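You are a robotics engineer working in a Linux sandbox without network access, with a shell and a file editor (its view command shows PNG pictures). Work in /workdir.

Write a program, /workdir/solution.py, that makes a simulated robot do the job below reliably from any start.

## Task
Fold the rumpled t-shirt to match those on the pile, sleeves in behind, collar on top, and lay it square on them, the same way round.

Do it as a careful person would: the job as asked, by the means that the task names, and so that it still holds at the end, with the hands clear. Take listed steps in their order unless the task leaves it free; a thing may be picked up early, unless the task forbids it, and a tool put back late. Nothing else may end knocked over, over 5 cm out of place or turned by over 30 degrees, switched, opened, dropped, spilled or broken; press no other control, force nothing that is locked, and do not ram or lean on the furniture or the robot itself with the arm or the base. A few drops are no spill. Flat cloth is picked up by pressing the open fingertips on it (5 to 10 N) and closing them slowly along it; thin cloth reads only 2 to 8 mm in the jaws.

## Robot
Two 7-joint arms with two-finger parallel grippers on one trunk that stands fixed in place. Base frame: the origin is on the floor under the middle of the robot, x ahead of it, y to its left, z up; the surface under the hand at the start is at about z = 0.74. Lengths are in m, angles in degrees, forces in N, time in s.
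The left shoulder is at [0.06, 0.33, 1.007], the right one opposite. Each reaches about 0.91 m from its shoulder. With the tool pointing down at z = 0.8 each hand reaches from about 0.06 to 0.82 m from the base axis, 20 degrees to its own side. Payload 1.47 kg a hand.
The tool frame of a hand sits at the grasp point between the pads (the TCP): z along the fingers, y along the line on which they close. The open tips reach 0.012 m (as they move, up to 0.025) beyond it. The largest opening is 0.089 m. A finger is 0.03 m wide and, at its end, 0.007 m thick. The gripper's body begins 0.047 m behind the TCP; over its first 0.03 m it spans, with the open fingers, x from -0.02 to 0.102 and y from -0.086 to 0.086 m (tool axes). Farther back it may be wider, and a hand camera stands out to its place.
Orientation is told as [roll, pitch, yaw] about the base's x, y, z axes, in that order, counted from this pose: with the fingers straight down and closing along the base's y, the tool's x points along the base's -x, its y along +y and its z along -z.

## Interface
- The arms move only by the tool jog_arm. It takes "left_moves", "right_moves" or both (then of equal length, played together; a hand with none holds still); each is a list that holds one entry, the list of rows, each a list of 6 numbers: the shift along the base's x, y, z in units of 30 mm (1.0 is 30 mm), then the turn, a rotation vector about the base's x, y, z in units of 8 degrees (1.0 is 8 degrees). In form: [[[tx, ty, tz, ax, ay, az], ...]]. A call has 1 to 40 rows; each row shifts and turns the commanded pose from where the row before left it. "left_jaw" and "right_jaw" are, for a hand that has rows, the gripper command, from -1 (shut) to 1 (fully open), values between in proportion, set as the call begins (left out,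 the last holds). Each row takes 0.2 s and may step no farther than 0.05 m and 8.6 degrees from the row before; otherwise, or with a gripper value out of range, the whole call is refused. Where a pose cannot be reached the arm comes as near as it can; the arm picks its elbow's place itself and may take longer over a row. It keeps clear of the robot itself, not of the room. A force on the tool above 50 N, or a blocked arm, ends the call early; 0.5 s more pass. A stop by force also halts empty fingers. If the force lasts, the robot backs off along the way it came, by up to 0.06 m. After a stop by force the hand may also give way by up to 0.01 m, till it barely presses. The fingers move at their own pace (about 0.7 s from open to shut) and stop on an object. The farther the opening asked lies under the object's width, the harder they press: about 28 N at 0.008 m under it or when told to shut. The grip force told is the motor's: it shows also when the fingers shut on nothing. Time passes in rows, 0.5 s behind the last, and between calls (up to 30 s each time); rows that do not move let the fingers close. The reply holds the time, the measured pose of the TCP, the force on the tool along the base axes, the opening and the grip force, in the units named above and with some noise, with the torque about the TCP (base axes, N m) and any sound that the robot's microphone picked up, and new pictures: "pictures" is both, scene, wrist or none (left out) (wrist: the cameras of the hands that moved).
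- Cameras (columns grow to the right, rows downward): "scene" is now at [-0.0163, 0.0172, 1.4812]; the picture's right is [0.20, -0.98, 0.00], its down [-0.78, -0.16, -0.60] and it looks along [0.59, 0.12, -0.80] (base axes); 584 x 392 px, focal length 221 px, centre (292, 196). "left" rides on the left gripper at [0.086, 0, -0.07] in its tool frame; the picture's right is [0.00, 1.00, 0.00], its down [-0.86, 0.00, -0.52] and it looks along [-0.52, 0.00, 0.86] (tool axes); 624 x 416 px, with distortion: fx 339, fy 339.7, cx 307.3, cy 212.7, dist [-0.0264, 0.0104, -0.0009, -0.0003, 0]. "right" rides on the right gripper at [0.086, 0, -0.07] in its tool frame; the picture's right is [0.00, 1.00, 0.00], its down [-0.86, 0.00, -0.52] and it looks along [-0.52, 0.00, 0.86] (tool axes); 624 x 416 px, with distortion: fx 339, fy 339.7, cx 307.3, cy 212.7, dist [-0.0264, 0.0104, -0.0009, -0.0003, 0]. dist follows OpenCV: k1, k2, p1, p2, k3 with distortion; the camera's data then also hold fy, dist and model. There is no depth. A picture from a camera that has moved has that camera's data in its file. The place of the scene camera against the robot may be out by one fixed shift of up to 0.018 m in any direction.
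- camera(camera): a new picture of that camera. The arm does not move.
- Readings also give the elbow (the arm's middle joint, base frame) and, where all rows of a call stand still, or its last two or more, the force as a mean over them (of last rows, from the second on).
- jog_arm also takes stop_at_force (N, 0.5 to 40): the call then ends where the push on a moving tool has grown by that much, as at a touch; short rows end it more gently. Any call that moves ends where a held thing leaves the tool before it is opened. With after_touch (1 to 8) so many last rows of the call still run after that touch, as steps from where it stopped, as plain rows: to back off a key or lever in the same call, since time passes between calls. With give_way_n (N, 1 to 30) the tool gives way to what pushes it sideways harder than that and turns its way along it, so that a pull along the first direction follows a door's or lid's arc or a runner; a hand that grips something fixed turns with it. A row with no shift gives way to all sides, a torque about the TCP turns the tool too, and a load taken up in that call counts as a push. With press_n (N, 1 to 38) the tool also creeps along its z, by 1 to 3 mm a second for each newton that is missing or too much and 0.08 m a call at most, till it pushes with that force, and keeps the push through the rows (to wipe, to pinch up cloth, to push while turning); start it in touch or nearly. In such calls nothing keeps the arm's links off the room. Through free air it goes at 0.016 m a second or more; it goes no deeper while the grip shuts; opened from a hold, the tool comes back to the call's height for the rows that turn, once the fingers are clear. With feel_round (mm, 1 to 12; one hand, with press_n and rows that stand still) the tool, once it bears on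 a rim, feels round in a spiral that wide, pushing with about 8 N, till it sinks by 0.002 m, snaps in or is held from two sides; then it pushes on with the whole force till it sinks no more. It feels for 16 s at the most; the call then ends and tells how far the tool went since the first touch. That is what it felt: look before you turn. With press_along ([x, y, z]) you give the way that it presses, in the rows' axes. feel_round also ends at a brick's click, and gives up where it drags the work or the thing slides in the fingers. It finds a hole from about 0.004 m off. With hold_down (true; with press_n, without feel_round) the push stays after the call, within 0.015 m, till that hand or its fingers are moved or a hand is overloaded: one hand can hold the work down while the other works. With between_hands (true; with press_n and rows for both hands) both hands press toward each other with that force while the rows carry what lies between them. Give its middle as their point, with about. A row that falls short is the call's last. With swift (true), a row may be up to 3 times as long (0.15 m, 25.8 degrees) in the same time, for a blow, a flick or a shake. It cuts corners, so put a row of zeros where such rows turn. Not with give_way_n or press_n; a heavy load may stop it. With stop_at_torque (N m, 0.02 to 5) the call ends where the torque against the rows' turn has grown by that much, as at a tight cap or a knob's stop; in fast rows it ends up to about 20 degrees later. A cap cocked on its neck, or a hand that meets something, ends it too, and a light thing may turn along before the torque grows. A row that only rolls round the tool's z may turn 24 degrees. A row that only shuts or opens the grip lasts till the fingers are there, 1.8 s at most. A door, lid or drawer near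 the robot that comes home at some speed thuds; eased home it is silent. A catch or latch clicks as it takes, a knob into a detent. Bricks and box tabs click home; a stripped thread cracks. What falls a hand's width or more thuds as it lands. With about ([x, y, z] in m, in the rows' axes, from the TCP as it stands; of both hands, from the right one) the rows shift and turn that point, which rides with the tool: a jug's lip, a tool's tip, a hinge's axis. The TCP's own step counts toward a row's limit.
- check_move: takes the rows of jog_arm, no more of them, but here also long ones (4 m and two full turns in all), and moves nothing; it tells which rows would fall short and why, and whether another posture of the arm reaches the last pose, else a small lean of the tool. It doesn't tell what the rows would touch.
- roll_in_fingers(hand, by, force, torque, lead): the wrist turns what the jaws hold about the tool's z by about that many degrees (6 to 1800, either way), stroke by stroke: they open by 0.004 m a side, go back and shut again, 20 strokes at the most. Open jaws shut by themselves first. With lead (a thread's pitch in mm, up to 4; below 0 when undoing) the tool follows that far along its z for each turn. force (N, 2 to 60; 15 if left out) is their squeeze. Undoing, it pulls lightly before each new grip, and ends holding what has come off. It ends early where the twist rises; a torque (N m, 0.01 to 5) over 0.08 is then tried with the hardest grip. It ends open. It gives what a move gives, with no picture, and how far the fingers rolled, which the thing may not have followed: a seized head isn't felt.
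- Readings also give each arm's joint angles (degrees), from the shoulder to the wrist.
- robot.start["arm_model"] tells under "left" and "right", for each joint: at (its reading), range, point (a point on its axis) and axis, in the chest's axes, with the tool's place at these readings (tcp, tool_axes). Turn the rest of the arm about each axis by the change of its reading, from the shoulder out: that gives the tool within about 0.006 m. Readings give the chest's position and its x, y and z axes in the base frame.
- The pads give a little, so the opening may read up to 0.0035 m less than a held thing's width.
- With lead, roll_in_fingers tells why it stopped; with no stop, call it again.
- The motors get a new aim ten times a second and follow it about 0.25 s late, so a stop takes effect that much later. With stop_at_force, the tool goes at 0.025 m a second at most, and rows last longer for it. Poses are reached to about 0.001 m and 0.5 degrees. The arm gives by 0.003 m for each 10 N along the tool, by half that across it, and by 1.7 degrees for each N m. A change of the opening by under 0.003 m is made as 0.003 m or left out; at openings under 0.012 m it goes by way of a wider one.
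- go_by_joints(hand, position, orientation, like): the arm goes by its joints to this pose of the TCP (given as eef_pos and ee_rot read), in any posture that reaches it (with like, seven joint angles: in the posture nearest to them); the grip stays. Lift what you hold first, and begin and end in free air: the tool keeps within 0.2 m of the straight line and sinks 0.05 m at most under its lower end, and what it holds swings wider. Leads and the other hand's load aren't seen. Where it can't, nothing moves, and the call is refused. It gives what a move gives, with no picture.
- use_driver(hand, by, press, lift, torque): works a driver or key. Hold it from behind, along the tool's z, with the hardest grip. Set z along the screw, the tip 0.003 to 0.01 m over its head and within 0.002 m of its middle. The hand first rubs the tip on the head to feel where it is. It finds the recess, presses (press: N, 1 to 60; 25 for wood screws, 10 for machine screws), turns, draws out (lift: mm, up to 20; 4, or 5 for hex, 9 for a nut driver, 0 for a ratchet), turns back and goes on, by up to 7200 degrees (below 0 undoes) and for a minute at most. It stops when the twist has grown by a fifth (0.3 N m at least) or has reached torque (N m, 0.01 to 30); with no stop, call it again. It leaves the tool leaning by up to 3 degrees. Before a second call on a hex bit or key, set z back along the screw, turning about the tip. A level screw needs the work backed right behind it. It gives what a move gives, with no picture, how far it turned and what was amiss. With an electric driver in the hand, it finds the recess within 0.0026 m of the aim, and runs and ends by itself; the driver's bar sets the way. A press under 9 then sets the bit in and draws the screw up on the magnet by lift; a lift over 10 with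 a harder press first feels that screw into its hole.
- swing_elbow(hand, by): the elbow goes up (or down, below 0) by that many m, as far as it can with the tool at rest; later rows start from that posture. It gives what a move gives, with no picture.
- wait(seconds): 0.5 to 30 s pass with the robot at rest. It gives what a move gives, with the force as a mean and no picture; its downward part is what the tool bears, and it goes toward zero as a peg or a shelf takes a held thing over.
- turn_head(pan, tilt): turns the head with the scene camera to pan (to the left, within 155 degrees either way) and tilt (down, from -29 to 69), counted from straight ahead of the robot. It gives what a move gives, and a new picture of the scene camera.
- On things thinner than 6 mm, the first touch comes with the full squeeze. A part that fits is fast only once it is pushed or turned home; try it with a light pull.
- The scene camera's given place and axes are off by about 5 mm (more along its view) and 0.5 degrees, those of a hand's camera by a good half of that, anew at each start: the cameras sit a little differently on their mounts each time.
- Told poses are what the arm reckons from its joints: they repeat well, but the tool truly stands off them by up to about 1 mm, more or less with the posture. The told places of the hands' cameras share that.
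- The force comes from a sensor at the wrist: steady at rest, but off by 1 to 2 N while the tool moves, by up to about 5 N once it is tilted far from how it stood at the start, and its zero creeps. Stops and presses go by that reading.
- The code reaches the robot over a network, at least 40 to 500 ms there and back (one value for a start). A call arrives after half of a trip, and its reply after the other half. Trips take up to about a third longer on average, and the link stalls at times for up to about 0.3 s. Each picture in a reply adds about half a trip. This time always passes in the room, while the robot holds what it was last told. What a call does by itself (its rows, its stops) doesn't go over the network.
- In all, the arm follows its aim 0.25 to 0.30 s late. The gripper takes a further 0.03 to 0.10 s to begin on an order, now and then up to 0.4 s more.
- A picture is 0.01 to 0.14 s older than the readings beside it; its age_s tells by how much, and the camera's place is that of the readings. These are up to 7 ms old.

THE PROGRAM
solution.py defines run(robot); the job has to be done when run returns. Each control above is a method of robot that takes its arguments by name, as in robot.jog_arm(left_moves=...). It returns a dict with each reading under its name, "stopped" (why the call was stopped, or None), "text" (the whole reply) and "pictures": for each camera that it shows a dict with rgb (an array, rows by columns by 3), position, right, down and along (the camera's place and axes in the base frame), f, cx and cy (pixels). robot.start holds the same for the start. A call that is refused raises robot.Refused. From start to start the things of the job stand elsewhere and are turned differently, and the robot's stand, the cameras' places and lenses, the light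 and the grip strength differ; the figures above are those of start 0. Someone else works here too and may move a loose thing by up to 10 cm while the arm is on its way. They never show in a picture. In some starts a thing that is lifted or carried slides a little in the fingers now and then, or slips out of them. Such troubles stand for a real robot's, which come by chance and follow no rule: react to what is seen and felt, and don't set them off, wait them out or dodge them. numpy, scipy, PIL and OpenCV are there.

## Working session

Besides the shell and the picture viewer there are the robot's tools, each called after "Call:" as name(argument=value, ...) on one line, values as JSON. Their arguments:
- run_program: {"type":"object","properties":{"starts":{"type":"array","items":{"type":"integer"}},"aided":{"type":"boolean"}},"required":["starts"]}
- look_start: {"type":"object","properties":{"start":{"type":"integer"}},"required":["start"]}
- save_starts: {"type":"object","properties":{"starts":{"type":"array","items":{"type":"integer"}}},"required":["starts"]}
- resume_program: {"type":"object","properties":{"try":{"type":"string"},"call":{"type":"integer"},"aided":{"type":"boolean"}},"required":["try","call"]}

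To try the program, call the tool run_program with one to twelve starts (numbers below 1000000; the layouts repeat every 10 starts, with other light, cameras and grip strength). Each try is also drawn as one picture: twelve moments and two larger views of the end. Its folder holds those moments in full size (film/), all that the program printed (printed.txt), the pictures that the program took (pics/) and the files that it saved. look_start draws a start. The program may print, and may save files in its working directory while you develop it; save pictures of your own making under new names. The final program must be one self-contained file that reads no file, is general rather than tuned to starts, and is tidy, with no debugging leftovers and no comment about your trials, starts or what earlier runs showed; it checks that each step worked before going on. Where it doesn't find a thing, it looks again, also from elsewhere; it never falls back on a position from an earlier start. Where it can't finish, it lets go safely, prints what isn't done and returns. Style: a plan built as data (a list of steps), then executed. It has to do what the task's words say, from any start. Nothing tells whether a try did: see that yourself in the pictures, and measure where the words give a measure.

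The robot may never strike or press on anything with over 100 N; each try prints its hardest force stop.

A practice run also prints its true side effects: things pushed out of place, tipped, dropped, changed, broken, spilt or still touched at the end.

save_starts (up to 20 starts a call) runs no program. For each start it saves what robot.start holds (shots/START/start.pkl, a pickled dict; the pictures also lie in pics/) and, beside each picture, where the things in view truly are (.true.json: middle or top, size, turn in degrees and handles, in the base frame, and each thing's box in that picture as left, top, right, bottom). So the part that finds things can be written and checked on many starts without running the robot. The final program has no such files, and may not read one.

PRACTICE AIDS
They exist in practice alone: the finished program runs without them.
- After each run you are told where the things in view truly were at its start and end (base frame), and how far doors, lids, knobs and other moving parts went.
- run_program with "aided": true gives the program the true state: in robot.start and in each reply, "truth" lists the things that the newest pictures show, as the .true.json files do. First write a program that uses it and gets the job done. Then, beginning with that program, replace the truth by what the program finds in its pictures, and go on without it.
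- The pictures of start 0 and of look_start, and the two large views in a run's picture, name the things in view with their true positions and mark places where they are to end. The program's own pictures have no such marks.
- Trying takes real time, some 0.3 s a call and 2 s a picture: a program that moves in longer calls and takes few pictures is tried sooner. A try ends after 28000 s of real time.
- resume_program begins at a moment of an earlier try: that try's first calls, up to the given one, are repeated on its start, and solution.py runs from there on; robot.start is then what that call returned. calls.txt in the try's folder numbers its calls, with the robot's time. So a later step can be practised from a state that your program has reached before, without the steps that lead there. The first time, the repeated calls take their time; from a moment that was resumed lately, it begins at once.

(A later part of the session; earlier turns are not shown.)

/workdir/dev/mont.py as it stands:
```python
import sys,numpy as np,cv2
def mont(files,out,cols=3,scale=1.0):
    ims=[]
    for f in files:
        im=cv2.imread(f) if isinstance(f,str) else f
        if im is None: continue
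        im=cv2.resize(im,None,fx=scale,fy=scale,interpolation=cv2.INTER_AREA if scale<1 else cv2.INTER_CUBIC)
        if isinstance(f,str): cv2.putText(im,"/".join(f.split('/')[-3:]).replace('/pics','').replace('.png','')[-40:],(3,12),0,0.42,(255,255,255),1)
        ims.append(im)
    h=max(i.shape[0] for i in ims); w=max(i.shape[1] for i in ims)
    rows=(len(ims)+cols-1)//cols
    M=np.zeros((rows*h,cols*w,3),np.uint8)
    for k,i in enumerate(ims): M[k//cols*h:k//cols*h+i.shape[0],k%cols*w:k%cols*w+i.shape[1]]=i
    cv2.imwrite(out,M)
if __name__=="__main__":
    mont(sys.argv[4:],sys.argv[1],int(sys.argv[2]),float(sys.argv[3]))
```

```bash
cd /workdir/dev && cat b2_see.py b3_fit.py
```

```text
# ---------------------------------------------------------------- seeing

def to_cell(xy):
    xy = np.asarray(xy, float)
    return np.stack([(MAP_Y - xy[..., 1]) / RES, (MAP_X - xy[..., 0]) / RES], -1)


def to_place(cell):
    cell = np.asarray(cell, float)
    return np.stack([MAP_X - cell[..., 1] * RES, MAP_Y - cell[..., 0] * RES], -1)


GRID = to_place(np.dstack(np.meshgrid(np.arange(MAP_SHAPE[1]), np.arange(MAP_SHAPE[0]))))


def project(camera, points):
    d = points - camera["position"]
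    depth = np.maximum(d @ camera["along"], 1e-3)
    x, y = np.clip(d @ camera["right"] / depth, -3, 3), np.clip(d @ camera["down"] / depth, -3, 3)
    k1, k2, p1, p2, k3 = camera.get("dist", np.zeros(5))
    r = x * x + y * y
    grow = 1 + r * (k1 + r * (k2 + r * k3))
    x, y = x * grow + 2 * p1 * x * y + p2 * (r + 2 * x * x), y * grow + p1 * (r + 2 * y * y) + 2 * p2 * x * y
    return (camera["f"] * x + camera["cx"]).astype(np.float32), (camera.get("fy", camera["f"]) * y + camera["cy"]).astype(np.float32)


def disc(radius):
    n = 2 * int(round(radius / RES)) + 1
    return cv2.getStructuringElement(cv2.MORPH_ELLIPSE, (n, n))


def grown(mask, by):
    return (cv2.dilate if by > 0 else cv2.erode)(mask.astype(np.uint8), disc(abs(by))) > 0


def blobs(mask, least):
    """The connected parts of a mask that have at least that area, largest first."""
    labels, count = ndimage.label(mask)
    sizes = np.bincount(labels.ravel())[1:] * RES ** 2
    return [labels == i + 1 for i in np.argsort(-sizes) if sizes[i] >= least]


def area(mask):
    return mask.sum() * RES ** 2


def outline(mask):
    contours = cv2.findContours(mask.astype(np.uint8), cv2.RETR_EXTERNAL, cv2.CHAIN_APPROX_NONE)[0]
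    return to_place(max(contours, key=len)[:, 0])


class View:
    """One picture, mapped on the level plane at height z and sorted into wood, cloth and print."""

    def __init__(self, camera, z=TABLE + 0.005):
        self.camera = camera
        picture = cv2.GaussianBlur(camera["rgb"], (0, 0), 0.7).astype(np.float32) + 1
        r, g, b = np.moveaxis(picture, 2, 0)
        hue = (g - b) / np.maximum(r - b, 1)
        warm = (r > 1.1 * g) & (g > 1.25 * b) & (g > 35)
        wooden = warm & (hue > np.percentile(hue[warm], 85) - 0.1) if warm.sum() > 500 else np.ones_like(warm)
        picture *= np.array([165, 125, 75], np.float32) / np.median(picture[wooden], 0)
        u, v = project(camera, np.dstack([GRID, np.full(MAP_SHAPE, z)]))
        self.rgb = cv2.remap(picture, u, v, cv2.INTER_LINEAR)
        r, g, b = np.moveaxis(self.rgb, 2, 0)
        self.seen = r > 0
        self.hue = (g - b) / np.maximum(r - b, 1)
        vivid = (r - b > 0.3 * r) & (r > 45)
        self.wood = vivid & (self.hue >= 0.45) & (self.hue < 0.72)
        orange = vivid & (self.hue < 0.45) & (self.hue > 0.2)
        orange = grown(grown(orange, -0.004), 0.006) & orange
        blue = self.seen & (g - b < 0.22 * (r - b) + 2) & (r < 1.75 * g) & (r > 0.95 * g) & (g > 30) & (r > 1.1 * g)
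        self.cloth = ndimage.binary_fill_holes(orange | (blue & grown(grown(orange, 0.016), -0.016))) & ~grown(grown(self.wood, -0.004), 0.004)
        inner, blueness = grown(self.cloth, -0.008), b / np.maximum(r, 1)
        self.print = inner & (blueness > np.median(blueness[inner]) + 0.1) & (self.hue < np.median(self.hue[inner]) - 0.03) if inner.any() else inner


class Bench:
    """The table's front edge, the wall, the pile and the free room beside it."""

    def __init__(self, views):
        wood = np.any([grown(grown(v.wood | v.cloth, -0.008), 0.008) for v in views], 0)
        top = blobs(wood, 0.2)
        cloths = blobs(views[0].cloth, 0.012)
        if not top or not cloths:
            raise Trouble("the table with the shirts is not in view")
        top = top[0]
        self.pile_mask = max(cloths, key=lambda m: area(m) / cv2.contourArea(cv2.convexHull(outline(m).astype(np.float32))) + 20 * area(m & views[0].print))
        pile = GRID[self.pile_mask]
        self.pile_at = pile.mean(0)
        self.left = pile[:, 1].min()
        columns = top[:, (GRID[0, :, 1] < self.left) & (GRID[0, :, 1] > self.left - 0.6)]
        self.front = np.median([GRID[c, 0, 0].min() for c in columns.T if c.any()])
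        rows = top[np.abs(GRID[:, 0, 0] - self.pile_at[0]) < 0.1]
        self.wall = np.median([GRID[0, r, 1].max() for r in rows if r.any()])
        strip = (GRID[..., 0] > self.front + 0.04) & (GRID[..., 0] < self.front + 0.45) & (GRID[..., 1] < self.left - 0.05)
        clutter = strip & np.all([~grown(v.wood | grown(v.cloth, 0.01), 0.002) for v in views], 0)
        self.right = max([GRID[m][:, 1].max() for m in blobs(clutter, 2e-4)], default=self.left - 0.75)
        self.middle = (self.left + self.right) / 2


# The flat shirt's half outline (across, up from the hem) and the names of its corners
HALF = {"hem": (0.172, 0), "armpit": (0.172, 0.275), "cuff": (0.215, 0.25), "tip": (0.266, 0.37), "shoulder": (0.16, 0.42), "neck": (0.057, 0.46)}
SHAPE = np.array([(v, u) for u, v in HALF.values()] + [(0.45, 0)] + [(v, -u) for u, v in reversed(HALF.values())])


def spaced(polygon, step):
    closed = np.r_[polygon, polygon[:1]]
    along = np.r_[0, np.cumsum(np.linalg.norm(np.diff(closed, axis=0), axis=1))]
    at = np.arange(0, along[-1], step)
    return np.c_[np.interp(at, along, closed[:, 0]), np.interp(at, along, closed[:, 1])]


def turned(points, degrees):
    c, s = toward(degrees)
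    return np.asarray(points) @ np.array([[c, s], [-s, c]])


def drawn(polygon):
    return cv2.fillPoly(np.zeros(MAP_SHAPE, np.uint8), [np.round(to_cell(polygon) * 8).astype(np.int32)], 1, shift=3) > 0


class Fit:
    """The flat shirt's outline, laid and gently bent onto a mask. Its own x runs from hem to neck."""

    KNOTS = np.array([(v, u) for v in np.linspace(0, 0.46, 5) for u in np.linspace(-0.26, 0.26, 5)])

    def __init__(self, mask, angle, left=1, right=-1):
        self.shape = np.clip(SHAPE, [0, right], [1, left])
        model, edge = spaced(self.shape, 0.012), spaced(outline(mask), 0.012)
        self.angle, self.origin = angle, edge.mean(0) - turned(model.mean(0), angle)
        self.bend = np.zeros((len(self.KNOTS), 2))
        for stiffness in (1e3,) * 8 + (30, 30, 10, 10, 3, 3, 1, 1, 1, 1):
            gaps = np.linalg.norm(self.place(model)[:, None] - edge, axis=2)
            own, seen = np.r_[model, model[gaps.argmin(0)]], np.r_[edge[gaps.argmin(1)], edge]
            a, b = own - own.mean(0), seen - seen.mean(0)
            self.angle = heading([(a * b).sum(), (a[:, 0] * b[:, 1] - a[:, 1] * b[:, 0]).sum()])
            self.origin = seen.mean(0) - turned(own.mean(0), self.angle)
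            basis = self.basis(own)
            self.bend = np.linalg.solve(basis.T @ basis + stiffness * np.eye(len(self.KNOTS)), basis.T @ (seen - self.rigid(own)))
        gaps = np.linalg.norm(self.place(model)[:, None] - edge, axis=2)
        self.miss = math.sqrt(np.mean(np.r_[gaps.min(0), gaps.min(1)] ** 2))
        self.warp = math.sqrt(np.mean((self.place(model) - self.rigid(model)) ** 2) * 2)
        flat = drawn(self.rigid(self.shape))
        self.overlap = (flat & mask).sum() / (flat | mask).sum()
        self.edge = outline(mask)

    @classmethod
    def best(cls, mask):
        return min((cls(mask, angle) for angle in range(0, 360, 30)), key=lambda f: f.miss + 0.3 * f.warp)

    def basis(self, own):
        return np.exp(-np.sum((np.asarray(own)[..., None, :] - self.KNOTS) ** 2, -1) / (2 * 0.11 ** 2))

    def rigid(self, own):
        return self.origin + turned(own, self.angle)

    def own(self, xy):
        return turned(xy - self.origin, -self.angle)

    def place(self, own):
        return self.rigid(own) + self.basis(own) @ self.bend

    def corner(self, name, side):
        """Where the outline juts out at that corner of the shirt; side is +1 for the left as seen from the hem."""
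        u, v = HALF[name]
        at = self.place([v, side * u])
        out = unit(at - self.place([v + (0.05 if name == "hem" else -0.02), side * (u - 0.05)]))
        near = self.edge[np.linalg.norm(self.edge - at, axis=1) < 0.05]
        return near[np.argmax(near @ out)] if len(near) else at


class Box:
    """The rectangle that a folded shirt fills. Its own x runs about along the given heading."""

    def __init__(self, mask, angle):
        self.edge = outline(mask)
        angles = angle + np.arange(-30, 30.1, 0.5)
        spans = np.array([np.percentile(turned(self.edge, -a), [8, 92], axis=0) for a in angles])
        best = np.argmin(np.prod(spans[:, 1] - spans[:, 0], axis=1))
        self.angle, self.size = angles[best], spans[best, 1] - spans[best, 0]
        self.middle = turned(spans[best].mean(0), self.angle)
        self.fill = area(mask) / self.size.prod()
        self.jut = np.max(np.abs(self.own(self.edge)) - self.size / 2)

    def own(self, xy):
        return turned(xy - self.middle, -self.angle)

    def place(self, own):
        return self.middle + turned(own, self.angle)
```

```bash
cd /workdir/dev && cat b4_hands.py dbg.py
```

```text
# ---------------------------------------------------------------- moving

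class Hands:
    """Both arms: planned routes, pinches and releases."""

    def __init__(self, robot):
        self.robot = robot
        self.now = robot.start
        self.arm = {h: Arm(h, robot.start) for h in HANDS}
        self.wall = 0.54
        self.yaw = {h: 180 for h in HANDS}

    def call(self, name, **arguments):
        try:
            reply = getattr(self.robot, name)(**arguments)
        except self.robot.Refused as refusal:
            raise Trouble(f"{name} was refused: {refusal}") from None
        self.now = {**self.now, **reply}
        return reply

    def pose(self, hand):
        turn = Rotation.from_euler("xyz", self.now[hand + "_ee_rot"], degrees=True)
        fingers = turn.apply([0, 0, -1.0])
        lean = unit(fingers[:2]) * math.degrees(math.acos(np.clip(-fingers[2], -1, 1)))
        yaw = (rotation(pose((0, 0), 0, 0, lean)).inv() * turn).as_rotvec(degrees=True)[2]
        place = self.now[hand + "_eef_pos"]
        return pose(place, place[2], self.yaw[hand] + wrapped(yaw - self.yaw[hand]), lean)

    def joints(self, hand):
        return np.radians(self.now[hand + "_joint angles"])

    def holds(self, hand):
        return 0.0008 < self.now[hand + "_opening"] < 0.02

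    def plan(self, routes):
        return plan(self.arm, routes, self.wall, {h: self.joints(h) for h in HANDS})

    def prepare(self, routes):
        """Brings the hands to the heads of their routes in the best postures; returns the routes turned to suit."""
        risk, choice = self.plan(routes)
        log("risk", round(risk, 2), {h: (t, np.degrees(q).round().tolist()) for h, (t, q) in choice.items()})
        if risk > 4:
            raise Trouble("the arms have no clear way for that")
        routes = {h: [p + TURN * choice[h][0] for p in r] for h, r in routes.items()}
        for h, (_, q) in choice.items():
            self.go_by_joints(h, routes[h][0], q)
        return routes

    def go_by_joints(self, hand, p, like):
        for _ in range(2):
            if np.abs(self.joints(hand) - like).max() > 0.25 or np.linalg.norm(self.pose(hand)[:3] - p[:3]) > 0.01:
                self.call("go_by_joints", hand=hand, position=p[:3].tolist(), like=np.degrees(like).tolist(),
                          orientation=rotation(p).as_euler("xyz", degrees=True).tolist())
        self.yaw[hand] = p[3]

    def move(self, routes, jaws=None, speed=0.24, rest=0, pictures="none", **options):
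        """Plays each hand's list of poses together; speed is in m/s."""
        if speed > 0.25:
            options["swift"] = True
        steps = subdivide({h: [self.pose(h), *r] for h, r in routes.items()}, speed * 0.2, 8.3 * np.clip(speed / 0.25, 1, 3))
        rows = {h: np.c_[np.diff(s[:, :3], axis=0) / 0.03, (rotation(s[1:]) * rotation(s[:-1]).inv()).as_rotvec(degrees=True) / 8].tolist()
                + [[0.0] * 6] * rest for h, s in steps.items()}
        total = len(next(iter(rows.values())))
        for first in range(0, total, 40):
            reply = self.call("jog_arm", **{h + "_moves": [r[first:first + 40]] for h, r in rows.items()},
                              **{h + "_jaw": jaw(w) for h, w in (jaws or {}).items()},
                              pictures=pictures if first + 40 >= total else "none", **options)
            if reply["stopped"]:
                break
        self.yaw.update({h: r[-1][3] for h, r in routes.items()})
        return reply

    def reach(self, routes, jaws=None, **options):
        """A move that has to arrive."""
        reply = self.move(routes, jaws, **options)
        if reply["stopped"] or any(np.linalg.norm(self.pose(h)[:3] - r[-1][:3]) > 0.025 for h, r in routes.items()):
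            raise Trouble(f"a move ended early ({reply['stopped'] or 'out of reach'})")
        return reply

    def carry(self, routes, **options):
        """A move through which the hands have to keep their hold."""
        reply = self.reach(routes, **options)
        if not all(self.holds(h) for h in routes):
            raise Trouble("the cloth is not in the fingers")
        return reply

    def stay(self, hands, rows, jaws=None, **options):
        return self.call("jog_arm", **{h + "_moves": [[[0.0] * 6] * rows] for h in hands},
                         **{h + "_jaw": jaw(w) for h, w in (jaws or {}).items()}, **options)

    def pinch(self, hands, force=6):
        """Presses the open fingertips on the cloth and closes them along it."""
        self.stay(hands, 3, press_n=force, press_along=[0, 0, -1])
        self.stay(hands, 3, {h: 0 for h in hands}, press_n=force, press_along=[0, 0, -1])
        if not all(self.holds(h) for h in hands):
            raise Trouble("a pinch caught no cloth")



# ---- development only
import time, pickle, os
_LOG = open("log.txt", "w")
def log(*a):
    print(*a, file=_LOG, flush=True)
_call = Hands.call
_N = [0]
def _logged(self, name, **k):
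    t = time.time(); o = _call(self, name, **k); _N[0] += 1; l = self.now
    log(_N[0], name, "t", l["time"], "real %.1f" % (time.time() - t), "stop", o.get("stopped"),
        *[f"|{h[0]} {l[h+'_eef_pos']} {l[h+'_ee_rot']} F{l[h+'_wrist_force']} o{l[h+'_opening']} g{l[h+'_gripper_force']} E{l[h+'_elbow']} J{l[h+'_joint angles']}" for h in HANDS])
    extra = [x for x in o["text"].split("\n") if ":" not in x[:28] and not x.startswith(("stopped", "left joints allow", "right joints allow"))]
    if extra: log("   text", extra)
    for t in o.get("truth", []) or []:
        if "own_corners" in t: log("   truth", {a: t[a] for a in t if a not in ("name", "box")})
    for c, p in (o.get("pictures") or {}).items():
        cv2.imwrite(f"c{_N[0]:03d}_{c}.png", p["rgb"][:, :, ::-1])
        pickle.dump({a: b for a, b in p.items() if a != "rgb"}, open(f"c{_N[0]:03d}_{c}.pkl", "wb"))
    return o
Hands.call = _logged
def true_shirt(hands):
    t = [t for t in hands.now.get("truth", []) or [] if "own_corners" in t]
    return t[0] if t else None
SIG = {34534837: 0, 41533838: 1, 36714396: 2, 42553994: 3, 40404372: 4, 38333853: 5, 49104623: 6, 37214599: 7, 42044628: 8, 50534125: 9, 41784452: 10, 41714580: 11, 39224499: 12, 36434781: 13, 37943668: 14, 38324075: 15, 45663870: 16, 36774629: 17, 49963896: 18, 37034082: 19}
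def start_no(robot):
    return SIG.get(round(robot.start["left_eef_pos"][0]*1e4)*10000+round(robot.start["right_eef_pos"][0]*1e4), 0)
```

```bash
cd /workdir/dev && cat b5_job.py
```

```text
# ---------------------------------------------------------------- the job

def part(routes, first, last=None):
    return {h: r[first:last] for h, r in routes.items()}


class Job:
    def __init__(self, robot):
        self.hands = Hands(robot)
        self.arm = self.hands.arm
        self.near, self.middle = 0.33, 0.03
        self.held = None

    # ---- looking

    def views(self):
        poses = {h: pose((self.near + 0.01, self.middle + SIDE[h] * 0.17), 1.3, 180, (42, 0)) for h in HANDS}
        for h, p in poses.items():
            swings = np.array([0, -0.05, 0.05, -0.1, 0.1])
            q = self.arm[h].postures(np.tile(p, (len(swings), 1)), swings)
            q = q[np.argmin(self.arm[h].risk(q, self.hands.wall - 0.03) + np.abs(swings))]
            self.hands.go_by_joints(h, p, q)
        pictures = self.hands.stay(HANDS, 1, {h: JAW_SPAN for h in HANDS}, pictures="wrist")["pictures"]
        return [View(pictures[h]) for h in HANDS]

    def survey(self):
        self.bench = b = Bench(self.views())
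        self.hands.wall, self.near, self.middle = b.wall, max(b.front + 0.02, 0.33), b.middle
        self.centre = float(np.clip(0, b.right + 0.3, b.left - 0.3))
        log("bench", np.round([b.front, b.wall, b.left, b.right], 3))
        self.hands.call("turn_head", pan=0, tilt=45)

    def look(self):
        self.seen = a, b = self.views()
        found = blobs((a.cloth | b.cloth) & ~a.wood & ~b.wood & ~grown(self.bench.pile_mask, 0.01), 0.01)
        if not found:
            raise Trouble("the shirt is not in view")
        self.mask = found[0]
        self.face_up = area(self.mask & grown(a.print, 0.004) & b.print) > 1e-3
        log("area", round(area(self.mask), 4), "print", round(area(self.mask & grown(a.print, 0.004) & b.print), 4))

    def inset(self, xy, by=0.022):
        near = self.mask & (np.linalg.norm(GRID - xy, axis=2) < 0.05)
        return xy + unit(GRID[near].mean(0) - xy) * by

    def bulk(self, xy):
        return area(self.mask & (np.linalg.norm(GRID - xy, axis=2) < 0.08))

    # ---- handling

    def aloft(self, hand, p):
        """A pose above p in free air, on the hand's own side."""
        side = SIDE[hand]
        y = min(side * max(side * p[1], side * self.middle + 0.16), self.hands.wall - 0.2)
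        return self.arm[hand].leaning((np.clip(p[0], 0.44, 0.66), y), TABLE + 0.27, p[3])

    def whole(self, routes):
        """Adds the ways in and out to routes that run from the pinch to the release."""
        return {h: [self.aloft(h, r[0]), r[0] + UP * 0.06, *r, r[-1] + UP * 0.06, self.aloft(h, r[-1])] for h, r in routes.items()}

    def take(self, routes, width):
        """Pinches the cloth at the heads of the routes; returns the rest of them."""
        routes = self.hands.prepare(self.whole(routes))
        self.hands.reach(part(routes, 0, 2), {h: width for h in routes}, speed=0.45)
        self.hands.reach({h: [r[2] + UP * 0.01] for h, r in routes.items()})
        self.hands.pinch(list(routes))
        return part(routes, 3, -2)

    def let_go(self, routes, ways, width=0.04):
        """Opens the fingers at the ends of the routes and leaves, at first along the ways."""
        on = {h: np.r_[ways[h] if isinstance(ways, dict) else ways, 0, 0, 0, 0] for h in routes}
        self.hands.move({h: [r[-1], r[-1], r[-1] + on[h] + UP * 0.005, r[-1] + on[h] + UP * 0.06] for h, r in routes.items()}, {h: width for h in routes})
        self.hands.reach({h: [self.aloft(h, r[-1])] for h, r in routes.items()}, speed=0.45)

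    def lay_routes(self, yaws, span, y, length):
        """From the hanging shirt to the end of laying it down toward the robot."""
        at = lambda x, z: {h: self.arm[h].leaning((x, y + SIDE[h] * span / 2), z, yaws[h]) for h in HANDS}
        far, high = self.near + length + 0.06, TABLE + length + 0.04
        while not all(self.arm[h].reaches(p) for h, p in at(far, high).items()):
            far -= 0.01
        stops = [at(0.5, high), at(far, high), at(far - 0.07, high - 0.09), at(self.near + 0.1, TABLE + 0.09), at(self.near + 0.02, TABLE + V['drop'])]
        return {h: [s[h] for s in stops] for h in HANDS}

    def spread_routes(self, left, right, span, y, length, width):
        line = heading(left - right)
        grips = {h: self.arm[h].pinch_pose(xy, line + 90, width) for h, xy in zip(HANDS, (left, right))}
        lay = self.lay_routes({h: p[3] + wrapped(90 - line) for h, p in grips.items()}, span, y, length)
        return {h: [p, self.arm[h].leaning(p[:2], TABLE + 0.14, p[3]), *lay[h]] for h, p in grips.items()}

    def spread(self, left, right, y, length=0.46, width=0.045):
        """Holds the shirt up by two points, draws them taut and lays it down toward the robot."""
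        span = np.linalg.norm(left - right)
        routes = self.take(self.spread_routes(left, right, span, y, length, width), width)
        self.hands.carry(part(routes, 0, 2), speed=0.4)
        self.hands.move({h: [self.arm[h].leaning((r[1][0], y + SIDE[h] * 0.33), r[1][2], r[1][3])] for h, r in routes.items()}, stop_at_force=3)
        span = np.linalg.norm(self.hands.pose("left")[:3] - self.hands.pose("right")[:3]) - 0.012
        log("span", span)
        routes = self.lay_routes({h: r[1][3] for h, r in routes.items()}, span, y, length)
        self.hands.carry(routes)
        self.let_go(routes, (-0.02, 0), 0.05)
        self.held = [r[-1][:2] for r in routes.values()]

    def open_out(self):
        edge = outline(self.mask)[::2]
        if self.held is None:
            gaps = np.linalg.norm(edge[:, None] - edge, axis=2)
            ends = edge[list(np.unravel_index(gaps.argmax(), gaps.shape))]
            self.known = None
        else:
            new = edge[edge[:, 0].argmax()]
            low = edge[edge[:, 0] < self.near + 0.09]
            old = [low[np.argmax(SIDE[h] * low[:, 1] - 0.5 * low[:, 0])] for h in HANDS]
            log("bulk", [self.bulk(p) for p in old])
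            ends = [new, old[self.known] if self.known is not None else min(old, key=self.bulk)]
            self.known = int(ends[0][1] < ends[1][1])
        left, right = sorted((self.inset(p) for p in ends), key=lambda p: -p[1])
        y = self.middle + (0 if self.known is None else 0.05 * (2 * self.known - 1))
        self.spread(left, right, y, 0.42)

    def edge_grip(self, xy, out, inset):
        """The point that far inside the outline, on the line through xy along `out`."""
        line = xy + np.outer(np.arange(-0.05, 0.05, 0.001), out)
        cells = np.round(to_cell(line)).astype(int)
        inside = line[self.mask[cells[:, 1], cells[:, 0]]]
        return (inside[-1] if len(inside) else xy) - out * inset

    def lay_out(self, fit, width, inset):
        side = -1 if self.face_up else 1
        a, b = (fit.corner("hem", s) for s in (side, -side))
        along = unit(a - b)
        out = turned(along, 90 * side)
        self.spread(self.edge_grip(a - along * 0.02, out, inset), self.edge_grip(b + along * 0.02, out, inset), self.centre, width=width)

    def untuck(self, fit, sides):
        routes, ways = {}, {}
        for side in sides:
            h = HANDS[side < 0]
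            arm, xy, way = self.arm[h], fit.rigid([V["uv"][1], side * V["uv"][0]]), toward(fit.angle - 90 * side)
            grip = arm.pinch_pose(xy, fit.angle + 90, 0.03)
            routes[h] = [grip] + [arm.leaning(xy + way * d, TABLE + 0.024 + z, grip[3]) + np.r_[0, 0, 0, 0, way * d * 280] for d, z in ((0.01, V["lift"]), (V["travel"] - 0.02, V["lift"] * 0.7), (V["travel"], 0.014))]
            ways[h] = way * 0
        routes = self.take(routes, 0.03)
        self.hands.carry(routes, speed=0.12)
        self.let_go(routes, ways, 0.025)

    def tips(self, fit):
        """The outermost point of each sleeve."""
        own = fit.own(fit.edge)
        own = own[own[:, 0] > 0.27]
        return {side: own[np.argmax(side * own[:, 1] + 0.3 * own[:, 0])] for side in (1, -1)}

    def stretch(self, fit, width, inset):
        routes, ways = {}, {}
        for side, tip in self.tips(fit).items():
            h, out = HANDS[side < 0], toward(fit.angle + 90 * side)
            arm, xy = self.arm[h], self.edge_grip(fit.rigid(tip - [0.012, 0]), out, inset)
            grip = arm.pinch_pose(xy, fit.angle + 90, width)
            routes[h] = [grip, grip + UP * 0.015, arm.leaning(fit.rigid([0.355, side * 0.275]), TABLE + 0.045, grip[3])]
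            ways[h] = out * 0.015
        routes = self.take(routes, width)
        self.hands.carry(part(routes, 0, 1))
        self.hands.move(part(routes, 1), stop_at_force=2)
        self.let_go({h: [self.hands.pose(h)] for h in routes}, ways, 0.03)

    def fold_over(self, grips, closing, goals, width, rise=0.75):
        """Pinches the cloth at the grips and carries it in an arc to the goals."""
        routes = {}
        for h, xy in grips.items():
            arm, grip, way = self.arm[h], self.arm[h].pinch_pose(xy, closing, width), goals[h] - xy
            arc = [(0.08, 0.4), (0.28, 0.85), (0.5, 1), (0.72, 0.85), (0.92, 0.4), (1, 0)]
            routes[h] = [grip] + [arm.leaning(xy + way * f, TABLE + V["fdrop"] + up * max(rise * np.linalg.norm(way) / 2 - V["fdrop"] + 0.025, 0.01), grip[3]) for f, up in arc]
        routes = self.take(routes, width)
        self.hands.carry(routes, speed=0.16)
        self.let_go(routes, unit(way) * 0.02)

    def fold_side(self, fit, side, crease, width, inset):
        own, other = HANDS[::side]
        out = toward(fit.angle + 90 * side)
        grips = {own: fit.own(self.edge_grip(fit.rigid(self.tips(fit)[side] - [0.012, 0]), out, inset)),
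                 other: fit.own(self.edge_grip(fit.corner("hem", side) + toward(fit.angle) * 0.022, out, inset))}
        log("fold_side", grips, crease)
        self.fold_over({h: fit.rigid(p) for h, p in grips.items()}, fit.angle + 90,
                       {h: fit.rigid([p[0], 2 * crease - p[1]]) for h, p in grips.items()}, width)

    def fold_up(self, box, width, inset):
        half = box.size / 2
        grips = {h: self.edge_grip(box.place([-half[0], SIDE[h] * (half[1] - 0.025)]), -toward(box.angle), inset) for h in HANDS}
        self.fold_over(grips, box.angle, {h: box.place([half[0] - 0.04, SIDE[h] * (half[1] - 0.02)]) for h in HANDS}, width)

    def flip(self, box):
        half, routes = box.size / 2, {}
        hang = box.size[0] - 0.01
        for h, arm in self.arm.items():
            y = SIDE[h] * (half[1] - 0.025)
            grip = arm.pinch_pose(box.place([-half[0] + 0.014, y]), box.angle, 0.045)
            routes[h] = [grip] + [arm.leaning(box.place([-half[0] + 0.014 + f * hang, y]), TABLE + 0.02 + up * hang, grip[3]) for f, up in ((0.05, 0.35), (0.2, 0.75), (0.3, 1.1))]
            routes[h] += [arm.leaning((self.near + 0.04 + f * hang, self.centre + y), TABLE + 0.012 + up * hang, grip[3] - box.angle) for f, up in ((0, 1.1), (0.15, 0.92), (0.65, 0.62), (0.95, 0.28), (1.08, 0.12))]
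        routes = self.take(routes, 0.045)
        self.hands.carry(part(routes, 0, 4), speed=0.16, pictures="scene")
        self.hands.carry(part(routes, 4), speed=0.16)
        self.let_go(routes, (0.02, 0))

    def u_turn(self, box, pile):
        arm = self.arm["left"]
        start = box.place([box.size[0] / 2 - 0.014, 0])
        grip = arm.pinch_pose(start, box.angle, 0.045)
        px, py = pile.middle
        way = [((start[0] + 0.02, start[1] + 0.01), 0.1, 5), ((max(px + 0.1, start[0]), start[1] + 0.12), 0.14, 55), ((px + 0.14, py - 0.12), 0.16, 88), ((px + 0.14, py + 0.04), 0.18, 95),
               ((px + 0.05, py + 0.06), 0.18, 135), ((px - 0.03, py + 0.02), 0.14, 170), ((px - 0.09, py), 0.1, 180), ((px - 0.105, py), 0.078, 180)]
        routes = self.take({"left": [grip] + [arm.leaning(xy, TABLE + z, grip[3] - box.angle + a) for xy, z, a in way]}, 0.045)
        self.hands.carry(part(routes, 0, 4), speed=0.14, pictures="scene")
        self.hands.carry(part(routes, 4), speed=0.12, pictures="scene")
        self.let_go(routes, (-0.015, 0))

    def twist(self, box, goal, turn):
        arm = self.arm["left"]
        first, last = arm.leaning(box.middle, TABLE + 0.03, box.angle), arm.leaning(goal, TABLE + 0.03, box.angle + turn)
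        routes = self.hands.prepare(self.whole({"left": [first, last]}))
        self.hands.reach(part(routes, 0, 3), {"left": JAW_SPAN})
        self.hands.stay(["left"], 5, press_n=V["press"], press_along=[0, 0, -1])
        goal = routes["left"][3].copy()
        goal[2] = self.hands.pose("left")[2]
        self.hands.move({"left": [goal]}, speed=0.1, press_n=V["press"], press_along=[0, 0, -1], pictures="scene")
        self.hands.reach(part(routes, 4))

    def side_drag(self, box, pile):
        arm = self.arm["left"]
        start = box.place([0, box.size[1] / 2 - 0.014])
        grip = arm.pinch_pose(start, box.angle + 90, 0.05)
        end, yaw = pile.place([0, pile.size[1] / 2 - 0.012]), grip[3] + pile.angle - box.angle
        route = [grip] + [pose(start + (end - start) * f, TABLE + z, yaw, (0, lean)) for f, z, lean in ((0, 0.07, 0), (0.12, 0.115, 0), (0.85, 0.115, 20), (1, 0.08, 22))]
        routes = self.take({"left": route}, 0.05)
        self.hands.carry(part(routes, 0, 3), speed=0.1, pictures="scene")
        self.hands.carry(part(routes, 3), speed=0.1)
        self.let_go(routes, (0, 0), 0.035)

    def side_flip(self, box, pile):
        arm, width = self.arm["left"], box.size[1]
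        hang = width - 0.01
        grip = arm.pinch_pose(box.place([0, -width / 2 + 0.014]), box.angle + 90, 0.05)
        yaw = grip[3] + pile.angle - box.angle
        route = [grip] + [arm.leaning(box.place([0, -width / 2 + 0.014 + f * hang]), TABLE + 0.02 + up * hang, grip[3]) for f, up in ((0.1, 0.35), (0.4, 0.75), (0.9, 1.0), (1.1, 1.25))]
        end = pile.size[1] / 2 - 0.012
        route += [pose(pile.place([0, end - f * hang]), TABLE + 0.053 + up * hang, yaw, (0, lean)) for f, up, lean in ((1, 1.05, 0), (0.85, 0.92, 0), (0.4, 0.62, 10), (0.12, 0.3, 20), (0, 0.12, 22))]
        routes = self.take({"left": route}, 0.05)
        self.hands.carry(part(routes, 0, 5), speed=0.2, pictures="scene")
        self.hands.carry(part(routes, 5), speed=0.16)
        self.let_go(routes, (0, 0), 0.035)

    def see_pile(self):
        at, arm = self.bench.pile_at, self.arm["left"]
        p = pose((max(at[0] - 0.1, 0.36), at[1] - 0.06), 1.12, 180, (30, 6))
        p = self.hands.prepare({"left": [p, p + UP * 0.01]})["left"][0]
        picture = self.hands.reach({"left": [p]}, {"left": JAW_SPAN}, rest=2, pictures="wrist")["pictures"]["left"]
        view = View(picture, TABLE + 0.03)
        mask = min(blobs(view.cloth, 0.02), key=lambda m: np.linalg.norm(GRID[m].mean(0) - at))
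        box = Box(mask, 0)
        log("pile", box.middle, box.size, box.angle, box.jut, "print", GRID[mask & view.print].mean(0) if (mask & view.print).any() else None)
        return box

    def transfer(self, box, pile):
        arm, length, top = self.arm["left"], box.size[0], TABLE + 0.041
        grip = arm.pinch_pose(box.place([-length / 2 + 0.014, 0]), box.angle, 0.05)
        yaw = grip[3] + 180 + pile.angle - box.angle
        hang = length - 0.01
        route = [grip] + [arm.leaning(box.place([-length / 2 + 0.018 + f * hang, 0]), TABLE + 0.02 + up * hang, grip[3]) for f, up in ((0.1, 0.35), (0.4, 0.75), (0.8, 1.05), (0.8, 1.35))]
        end = -pile.size[0] / 2 + 0.015
        route += [arm.leaning(pile.place([end + f * hang, 0]), top + 0.012 + up * hang, yaw) for f, up in ((1, 1.2), (1, 1.03), (0.85, 0.92), (0.4, 0.62), (0.12, 0.28), (0, 0.08))]
        routes = self.take({"left": route}, 0.05)
        self.hands.carry(part(routes, 0, 4), speed=0.16, pictures="scene")
        self.hands.carry(part(routes, 4, 5), speed=0.2, pictures="scene")
        self.hands.carry(part(routes, 5), speed=0.12, pictures="scene")
        self.let_go(routes, -toward(pile.angle) * 0.01, 0.05)


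def fitlog(f):
    log("fit", f.origin.round(3), round(f.angle, 1), "miss %.4f warp %.4f overlap %.3f" % (f.miss, f.warp, f.overlap))
    return f


def boxlog(b):
    log("box", b.middle.round(3), b.size.round(3), b.angle, "fill %.2f jut %.3f" % (b.fill, b.jut))
    return b


V = {}


def pinched(J, step, *args):
    """Tries the variant's pinch, then the wide one."""
    try:
        step(*args, *V["pinch"])
    except Trouble as t:
        log("RETRY", t)
        if "pinch" not in str(t):
            raise
        J.hands.move({h: [J.hands.pose(h)] * 2 + [J.hands.pose(h) + UP * 0.15] for h in HANDS}, {h: 0.05 for h in HANDS})
        J.hands.move({h: [J.aloft(h, J.hands.pose(h))] for h in HANDS})
        step(*args, 0.045, 0.016)


def attempt(robot):
    n = start_no(robot)
    k = {11: 10, 15: 11}.get(n, n)
    V.update(pinch=[(0.03, 0.008), (0.022, 0.012), (0.03, 0.016)][k % 3], drop=[0.045, 0.07][k // 3 % 2], fdrop=[0.04, 0.055][k // 6 % 2],
             uv=[(0.14, 0.36), (0.15, 0.33)][k % 2], lift=[0.035, 0.06][k // 2 % 2], travel=0.075, way=k % 4, press=[3, 6][k // 4 % 2])
    log("variant", V)
    J = Job(robot)
    J.survey()
    pile = J.see_pile()
    for _ in range(5):
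        J.look()
        fit = fitlog(Fit.best(J.mask))
        if fit.overlap > 0.8 and abs(fit.angle) < 20 and not J.face_up:
            break
        pinched(J, J.lay_out, fit) if fit.overlap > 0.72 else J.open_out()
    else:
        return
    tips = J.tips(fit)
    log("tips", tips)
    short = [s for s, t in tips.items() if s * t[1] < 0.245]
    if short:
        J.untuck(fit, short)
        J.look()
        fit.edge = outline(J.mask)
        pinched(J, J.stretch, fit)
        J.look()
        fit = fitlog(Fit(J.mask, fit.angle))
        log("tips", J.tips(fit))
    W = 0.215
    pinched(J, J.fold_side, fit, 1, W / 2 + 0.008)
    J.look()
    fit = fitlog(Fit(J.mask, fit.angle, left=W / 2))
    pinched(J, J.fold_side, fit, -1, -W / 2 - 0.008)
    J.look()
    box = boxlog(Box(J.mask, fit.angle))
    pinched(J, J.fold_up, box)
    J.look()
    box = boxlog(Box(J.mask, box.angle))
    if V["way"] == 0:
        J.transfer(box, pile)
    elif V["way"] == 1:
        J.side_flip(box, pile)
    else:
        J.flip(box)
        J.look()
        box = boxlog(Box(J.mask, 0))
        if V["way"] == 2:
            J.u_turn(box, pile)
        else:
            J.twist(box, pile.middle - [0, 0.29], 180)
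            J.look()
            J.side_drag(boxlog(Box(J.mask, 0)), pile)
    J.see_pile()


def run(robot):
    try:
        attempt(robot)
    except Exception:
        import traceback
        log("ERR", traceback.format_exc())
```

```bash
cd /workdir/dev && cat stages.py && cat fake.py && ls ../runs | tr '\n' ' ' && ls ../runs/008_start0 && df -h /workdir | tail -1
```

```text
import sys,glob,re,os
from core import *
from ld import ld
from mont import mont
from looks import truths
def pics(d):
    out=[]
    for f in sorted(glob.glob(d+'/c*_left.png')):
        n=int(re.search(r'c(\d+)_left',f).group(1)); out.append((n,f))
    return out
def tile(d,n,f,T,scale,half=0.31):
    c=ld(f); pile=c['position'][2]<1.28 and c['position'][1]>0.25
    v=View(c,0.785 if pile else 0.745); im=np.clip(v.rgb[:,:,::-1]*1.1,0,255).astype(np.uint8).copy()
    ms=blobs(v.cloth,0.01)
    if not ms: return np.zeros((8,8,3),np.uint8)
    m=(max if pile else min)(ms,key=lambda m:GRID[m][:,1].mean()); P=GRID[m]; ctr=(P.min(0)+P.max(0))/2
    t=T.get(n)
    if t:
        for k,p in enumerate(t['own_corners']+[t['neck']]):
            q=to_cell(p[:2]).astype(int); cv2.circle(im,tuple(map(int,q)),3,[(0,255,0),(0,255,0),(255,255,0),(255,255,0),(255,255,255)][k],-1 if k%2==0 else 1)
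    h=half if np.ptp(P,axis=0).max()>0.33 else half*0.6
    q=to_cell(ctr).astype(int); a=int(h/RES)
    im=cv2.copyMakeBorder(im,200,200,200,200,0)[q[1]-a+200:q[1]+a+200,q[0]-a+200:q[0]+a+200]
    im=cv2.resize(im,(scale,scale),interpolation=cv2.INTER_AREA if 2*a>scale else cv2.INTER_CUBIC)
    cv2.putText(im,d.split('start')[-1]+' c%d'%n,(3,14),0,0.5,(255,255,255),1)
    return im
if __name__=="__main__":
    cols=int(sys.argv[1]); scale=int(sys.argv[2]); sl=eval('slice(%s)'%sys.argv[3]); ims=[]
    for d in sys.argv[4:]:
        T=truths(d); row=[tile(d,n,f,T,scale) for n,f in pics(d)[sl]]
        per=len(range(100)[sl])
        if per>cols: per=-(-len(row)//cols)*cols
        ims+=row+[np.zeros((8,8,3),np.uint8)]*(per-len(row))
    mont(ims,'/tmp/m.png',cols)
"""kinematic stand-in for the robot, to check planning offline"""
import pickle,sys,os,numpy as np
os.chdir('/tmp'); sys.path.insert(0,'/workdir')
import solution as S
from solution import *
S.log=lambda *a: print('    ',*a) if VERB[0] else None
VERB=[1]
LAY={0:(0.35,0.69,(0.555,0.507),-0.33),1:(0.40,0.79,(0.604,0.607),-0.23),2:(0.25,0.69,(0.454,0.507),-0.33),3:(0.25,0.59,(0.454,0.407),-0.43),5:(0.30,0.54,(0.504,0.357),-0.48),6:(0.35,0.79,(0.555,0.607),-0.23),7:(0.30,0.79,(0.504,0.607),-0.23),9:(0.20,0.54,(0.404,0.357),-0.48)}
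class R:
    class Refused(Exception): pass
    def __init__(s): s.start=pickle.load(open('/workdir/shots/0/start.pkl','rb'))
class Stop(Exception): pass
def job(L):
    J=Job(R()); f,w,p,r=LAY[L]
    class B: front=f; wall=w; left=p[1]-0.11; right=r; pile_at=np.array(p); middle=(left+r)/2
    J.bench=b=B; J.hands.wall,J.near,J.middle=w,max(f+0.02,0.33),b.middle
    J.centre=float(np.clip(0,b.right+0.3,b.left-0.3))
    for h in HANDS:
        P=pose((J.near+0.03,J.middle+SIDE[h]*0.17),1.3,180,(38,0)); J.hands.now[h+'_joint angles']=np.degrees(J.arm[h].postures(P[None],np.array([0.]))[0])
    def prep(routes):
        risk,ch=J.hands.plan(routes); raise Stop('%.1f '%risk+' '.join('%s%d'%(h[0],routes[h][0][3]+t) for h,(t,q) in ch.items())+' lean %s'%[int(max(np.linalg.norm(p[4:]) for p in r)) for r in routes.values()])
    J.hands.prepare=prep
    return J
def T(name,f):
    try: f()
    except (Stop,Trouble) as e: print(name,e,end=' | ')
if __name__=='__main__':
    import time
    VERB[0]=0
    for L in (1,0,5,9):
        J=job(L); print('L',L); n,m,c=J.near,J.middle,J.centre; A=np.array; t=time.time()
        S.V.update(drop=0.05,fdrop=0.04,uv=(0.14,0.36),lift=0.04,travel=0.075,press=3)
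        J.mask=mask=drawn(SHAPE+[n,c]); f=Fit(mask,0); J.face_up=False
        T('hem',lambda:J.lay_out(f,0.03,0.01))
        T('untuck',lambda:J.untuck(f,[1,-1])); T('stretch',lambda:J.stretch(f,0.03,0.01))
        T('left',lambda:J.fold_side(f,1,0.115,0.03,0.01)); T('right',lambda:J.fold_side(f,-1,-0.115,0.03,0.01))
        J.mask=drawn(np.clip(SHAPE,[0,-.105],[1,.105])+[n,c]); T('up',lambda:J.fold_up(Box(J.mask,0),0.03,0.01))
        rect=A([[-.12,-.105],[.12,-.105],[.12,.105],[-.12,.105]]); bx=lambda p:Box(drawn(rect+p),0); pile=bx(J.bench.pile_at)
        T('tr',lambda:J.transfer(bx([n+0.34,c]),pile)); T('sflip',lambda:J.side_flip(bx([n+0.34,c]),pile)); T('flip',lambda:J.flip(bx([n+0.34,c])))
        T('u',lambda:J.u_turn(bx([n+0.18,c]),pile)); T('twist',lambda:J.twist(bx([n+0.18,c]),pile.middle-[0,0.29],180)); T('sdrag',lambda:J.side_drag(bx(pile.middle-[0,0.29]),pile))
        print(time.time()-t)
002_start1 003_start0 004_start0 004_start2 004_start3 004_start4 005_start0 005_start1 005_start15 005_start19 005_start2 005_start3 005_start4 005_start5 005_start6 005_start7 005_start8 005_start9 006_start0 006_start1 006_start12 006_start13 006_start2 006_start3 006_start4 006_start5 006_start6 006_start7 006_start8 006_start9 007_start0 007_start1 007_start2 007_start3 007_start4 007_start5 007_start6 007_start7 007_start8 007_start9 008_start0 008_start1 008_start11 008_start15 008_start2 008_start3 008_start4 008_start5 008_start6 008_start7 008_start8 008_start9 c003_left.pkl
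c003_left.png
c003_right.pkl
c003_right.png
c004_scene.pkl
c004_scene.png
c006_left.pkl
c006_left.png
c009_left.pkl
c009_left.png
c009_right.pkl
c009_right.png
c023_left.pkl
c023_left.png
c023_right.pkl
c023_right.png
c037_left.pkl
c037_left.png
c037_right.pkl
c037_right.png
c051_left.pkl
c051_left.png
c051_right.pkl
c051_right.png
c063_left.pkl
c063_left.png
c063_right.pkl
c063_right.png
c075_left.pkl
c075_left.png
c075_right.pkl
c075_right.png
c087_left.pkl
c087_left.png
c087_right.pkl
c087_right.png
c093_scene.pkl
c093_scene.png
c094_scene.pkl
c094_scene.png
c095_scene.pkl
c095_scene.png
c099_left.pkl
c099_left.png
calls.txt
film
film.png
log.txt
pics
printed.txt
solution.py
/dev/vda        252G  2.2G   79G   3% /
```

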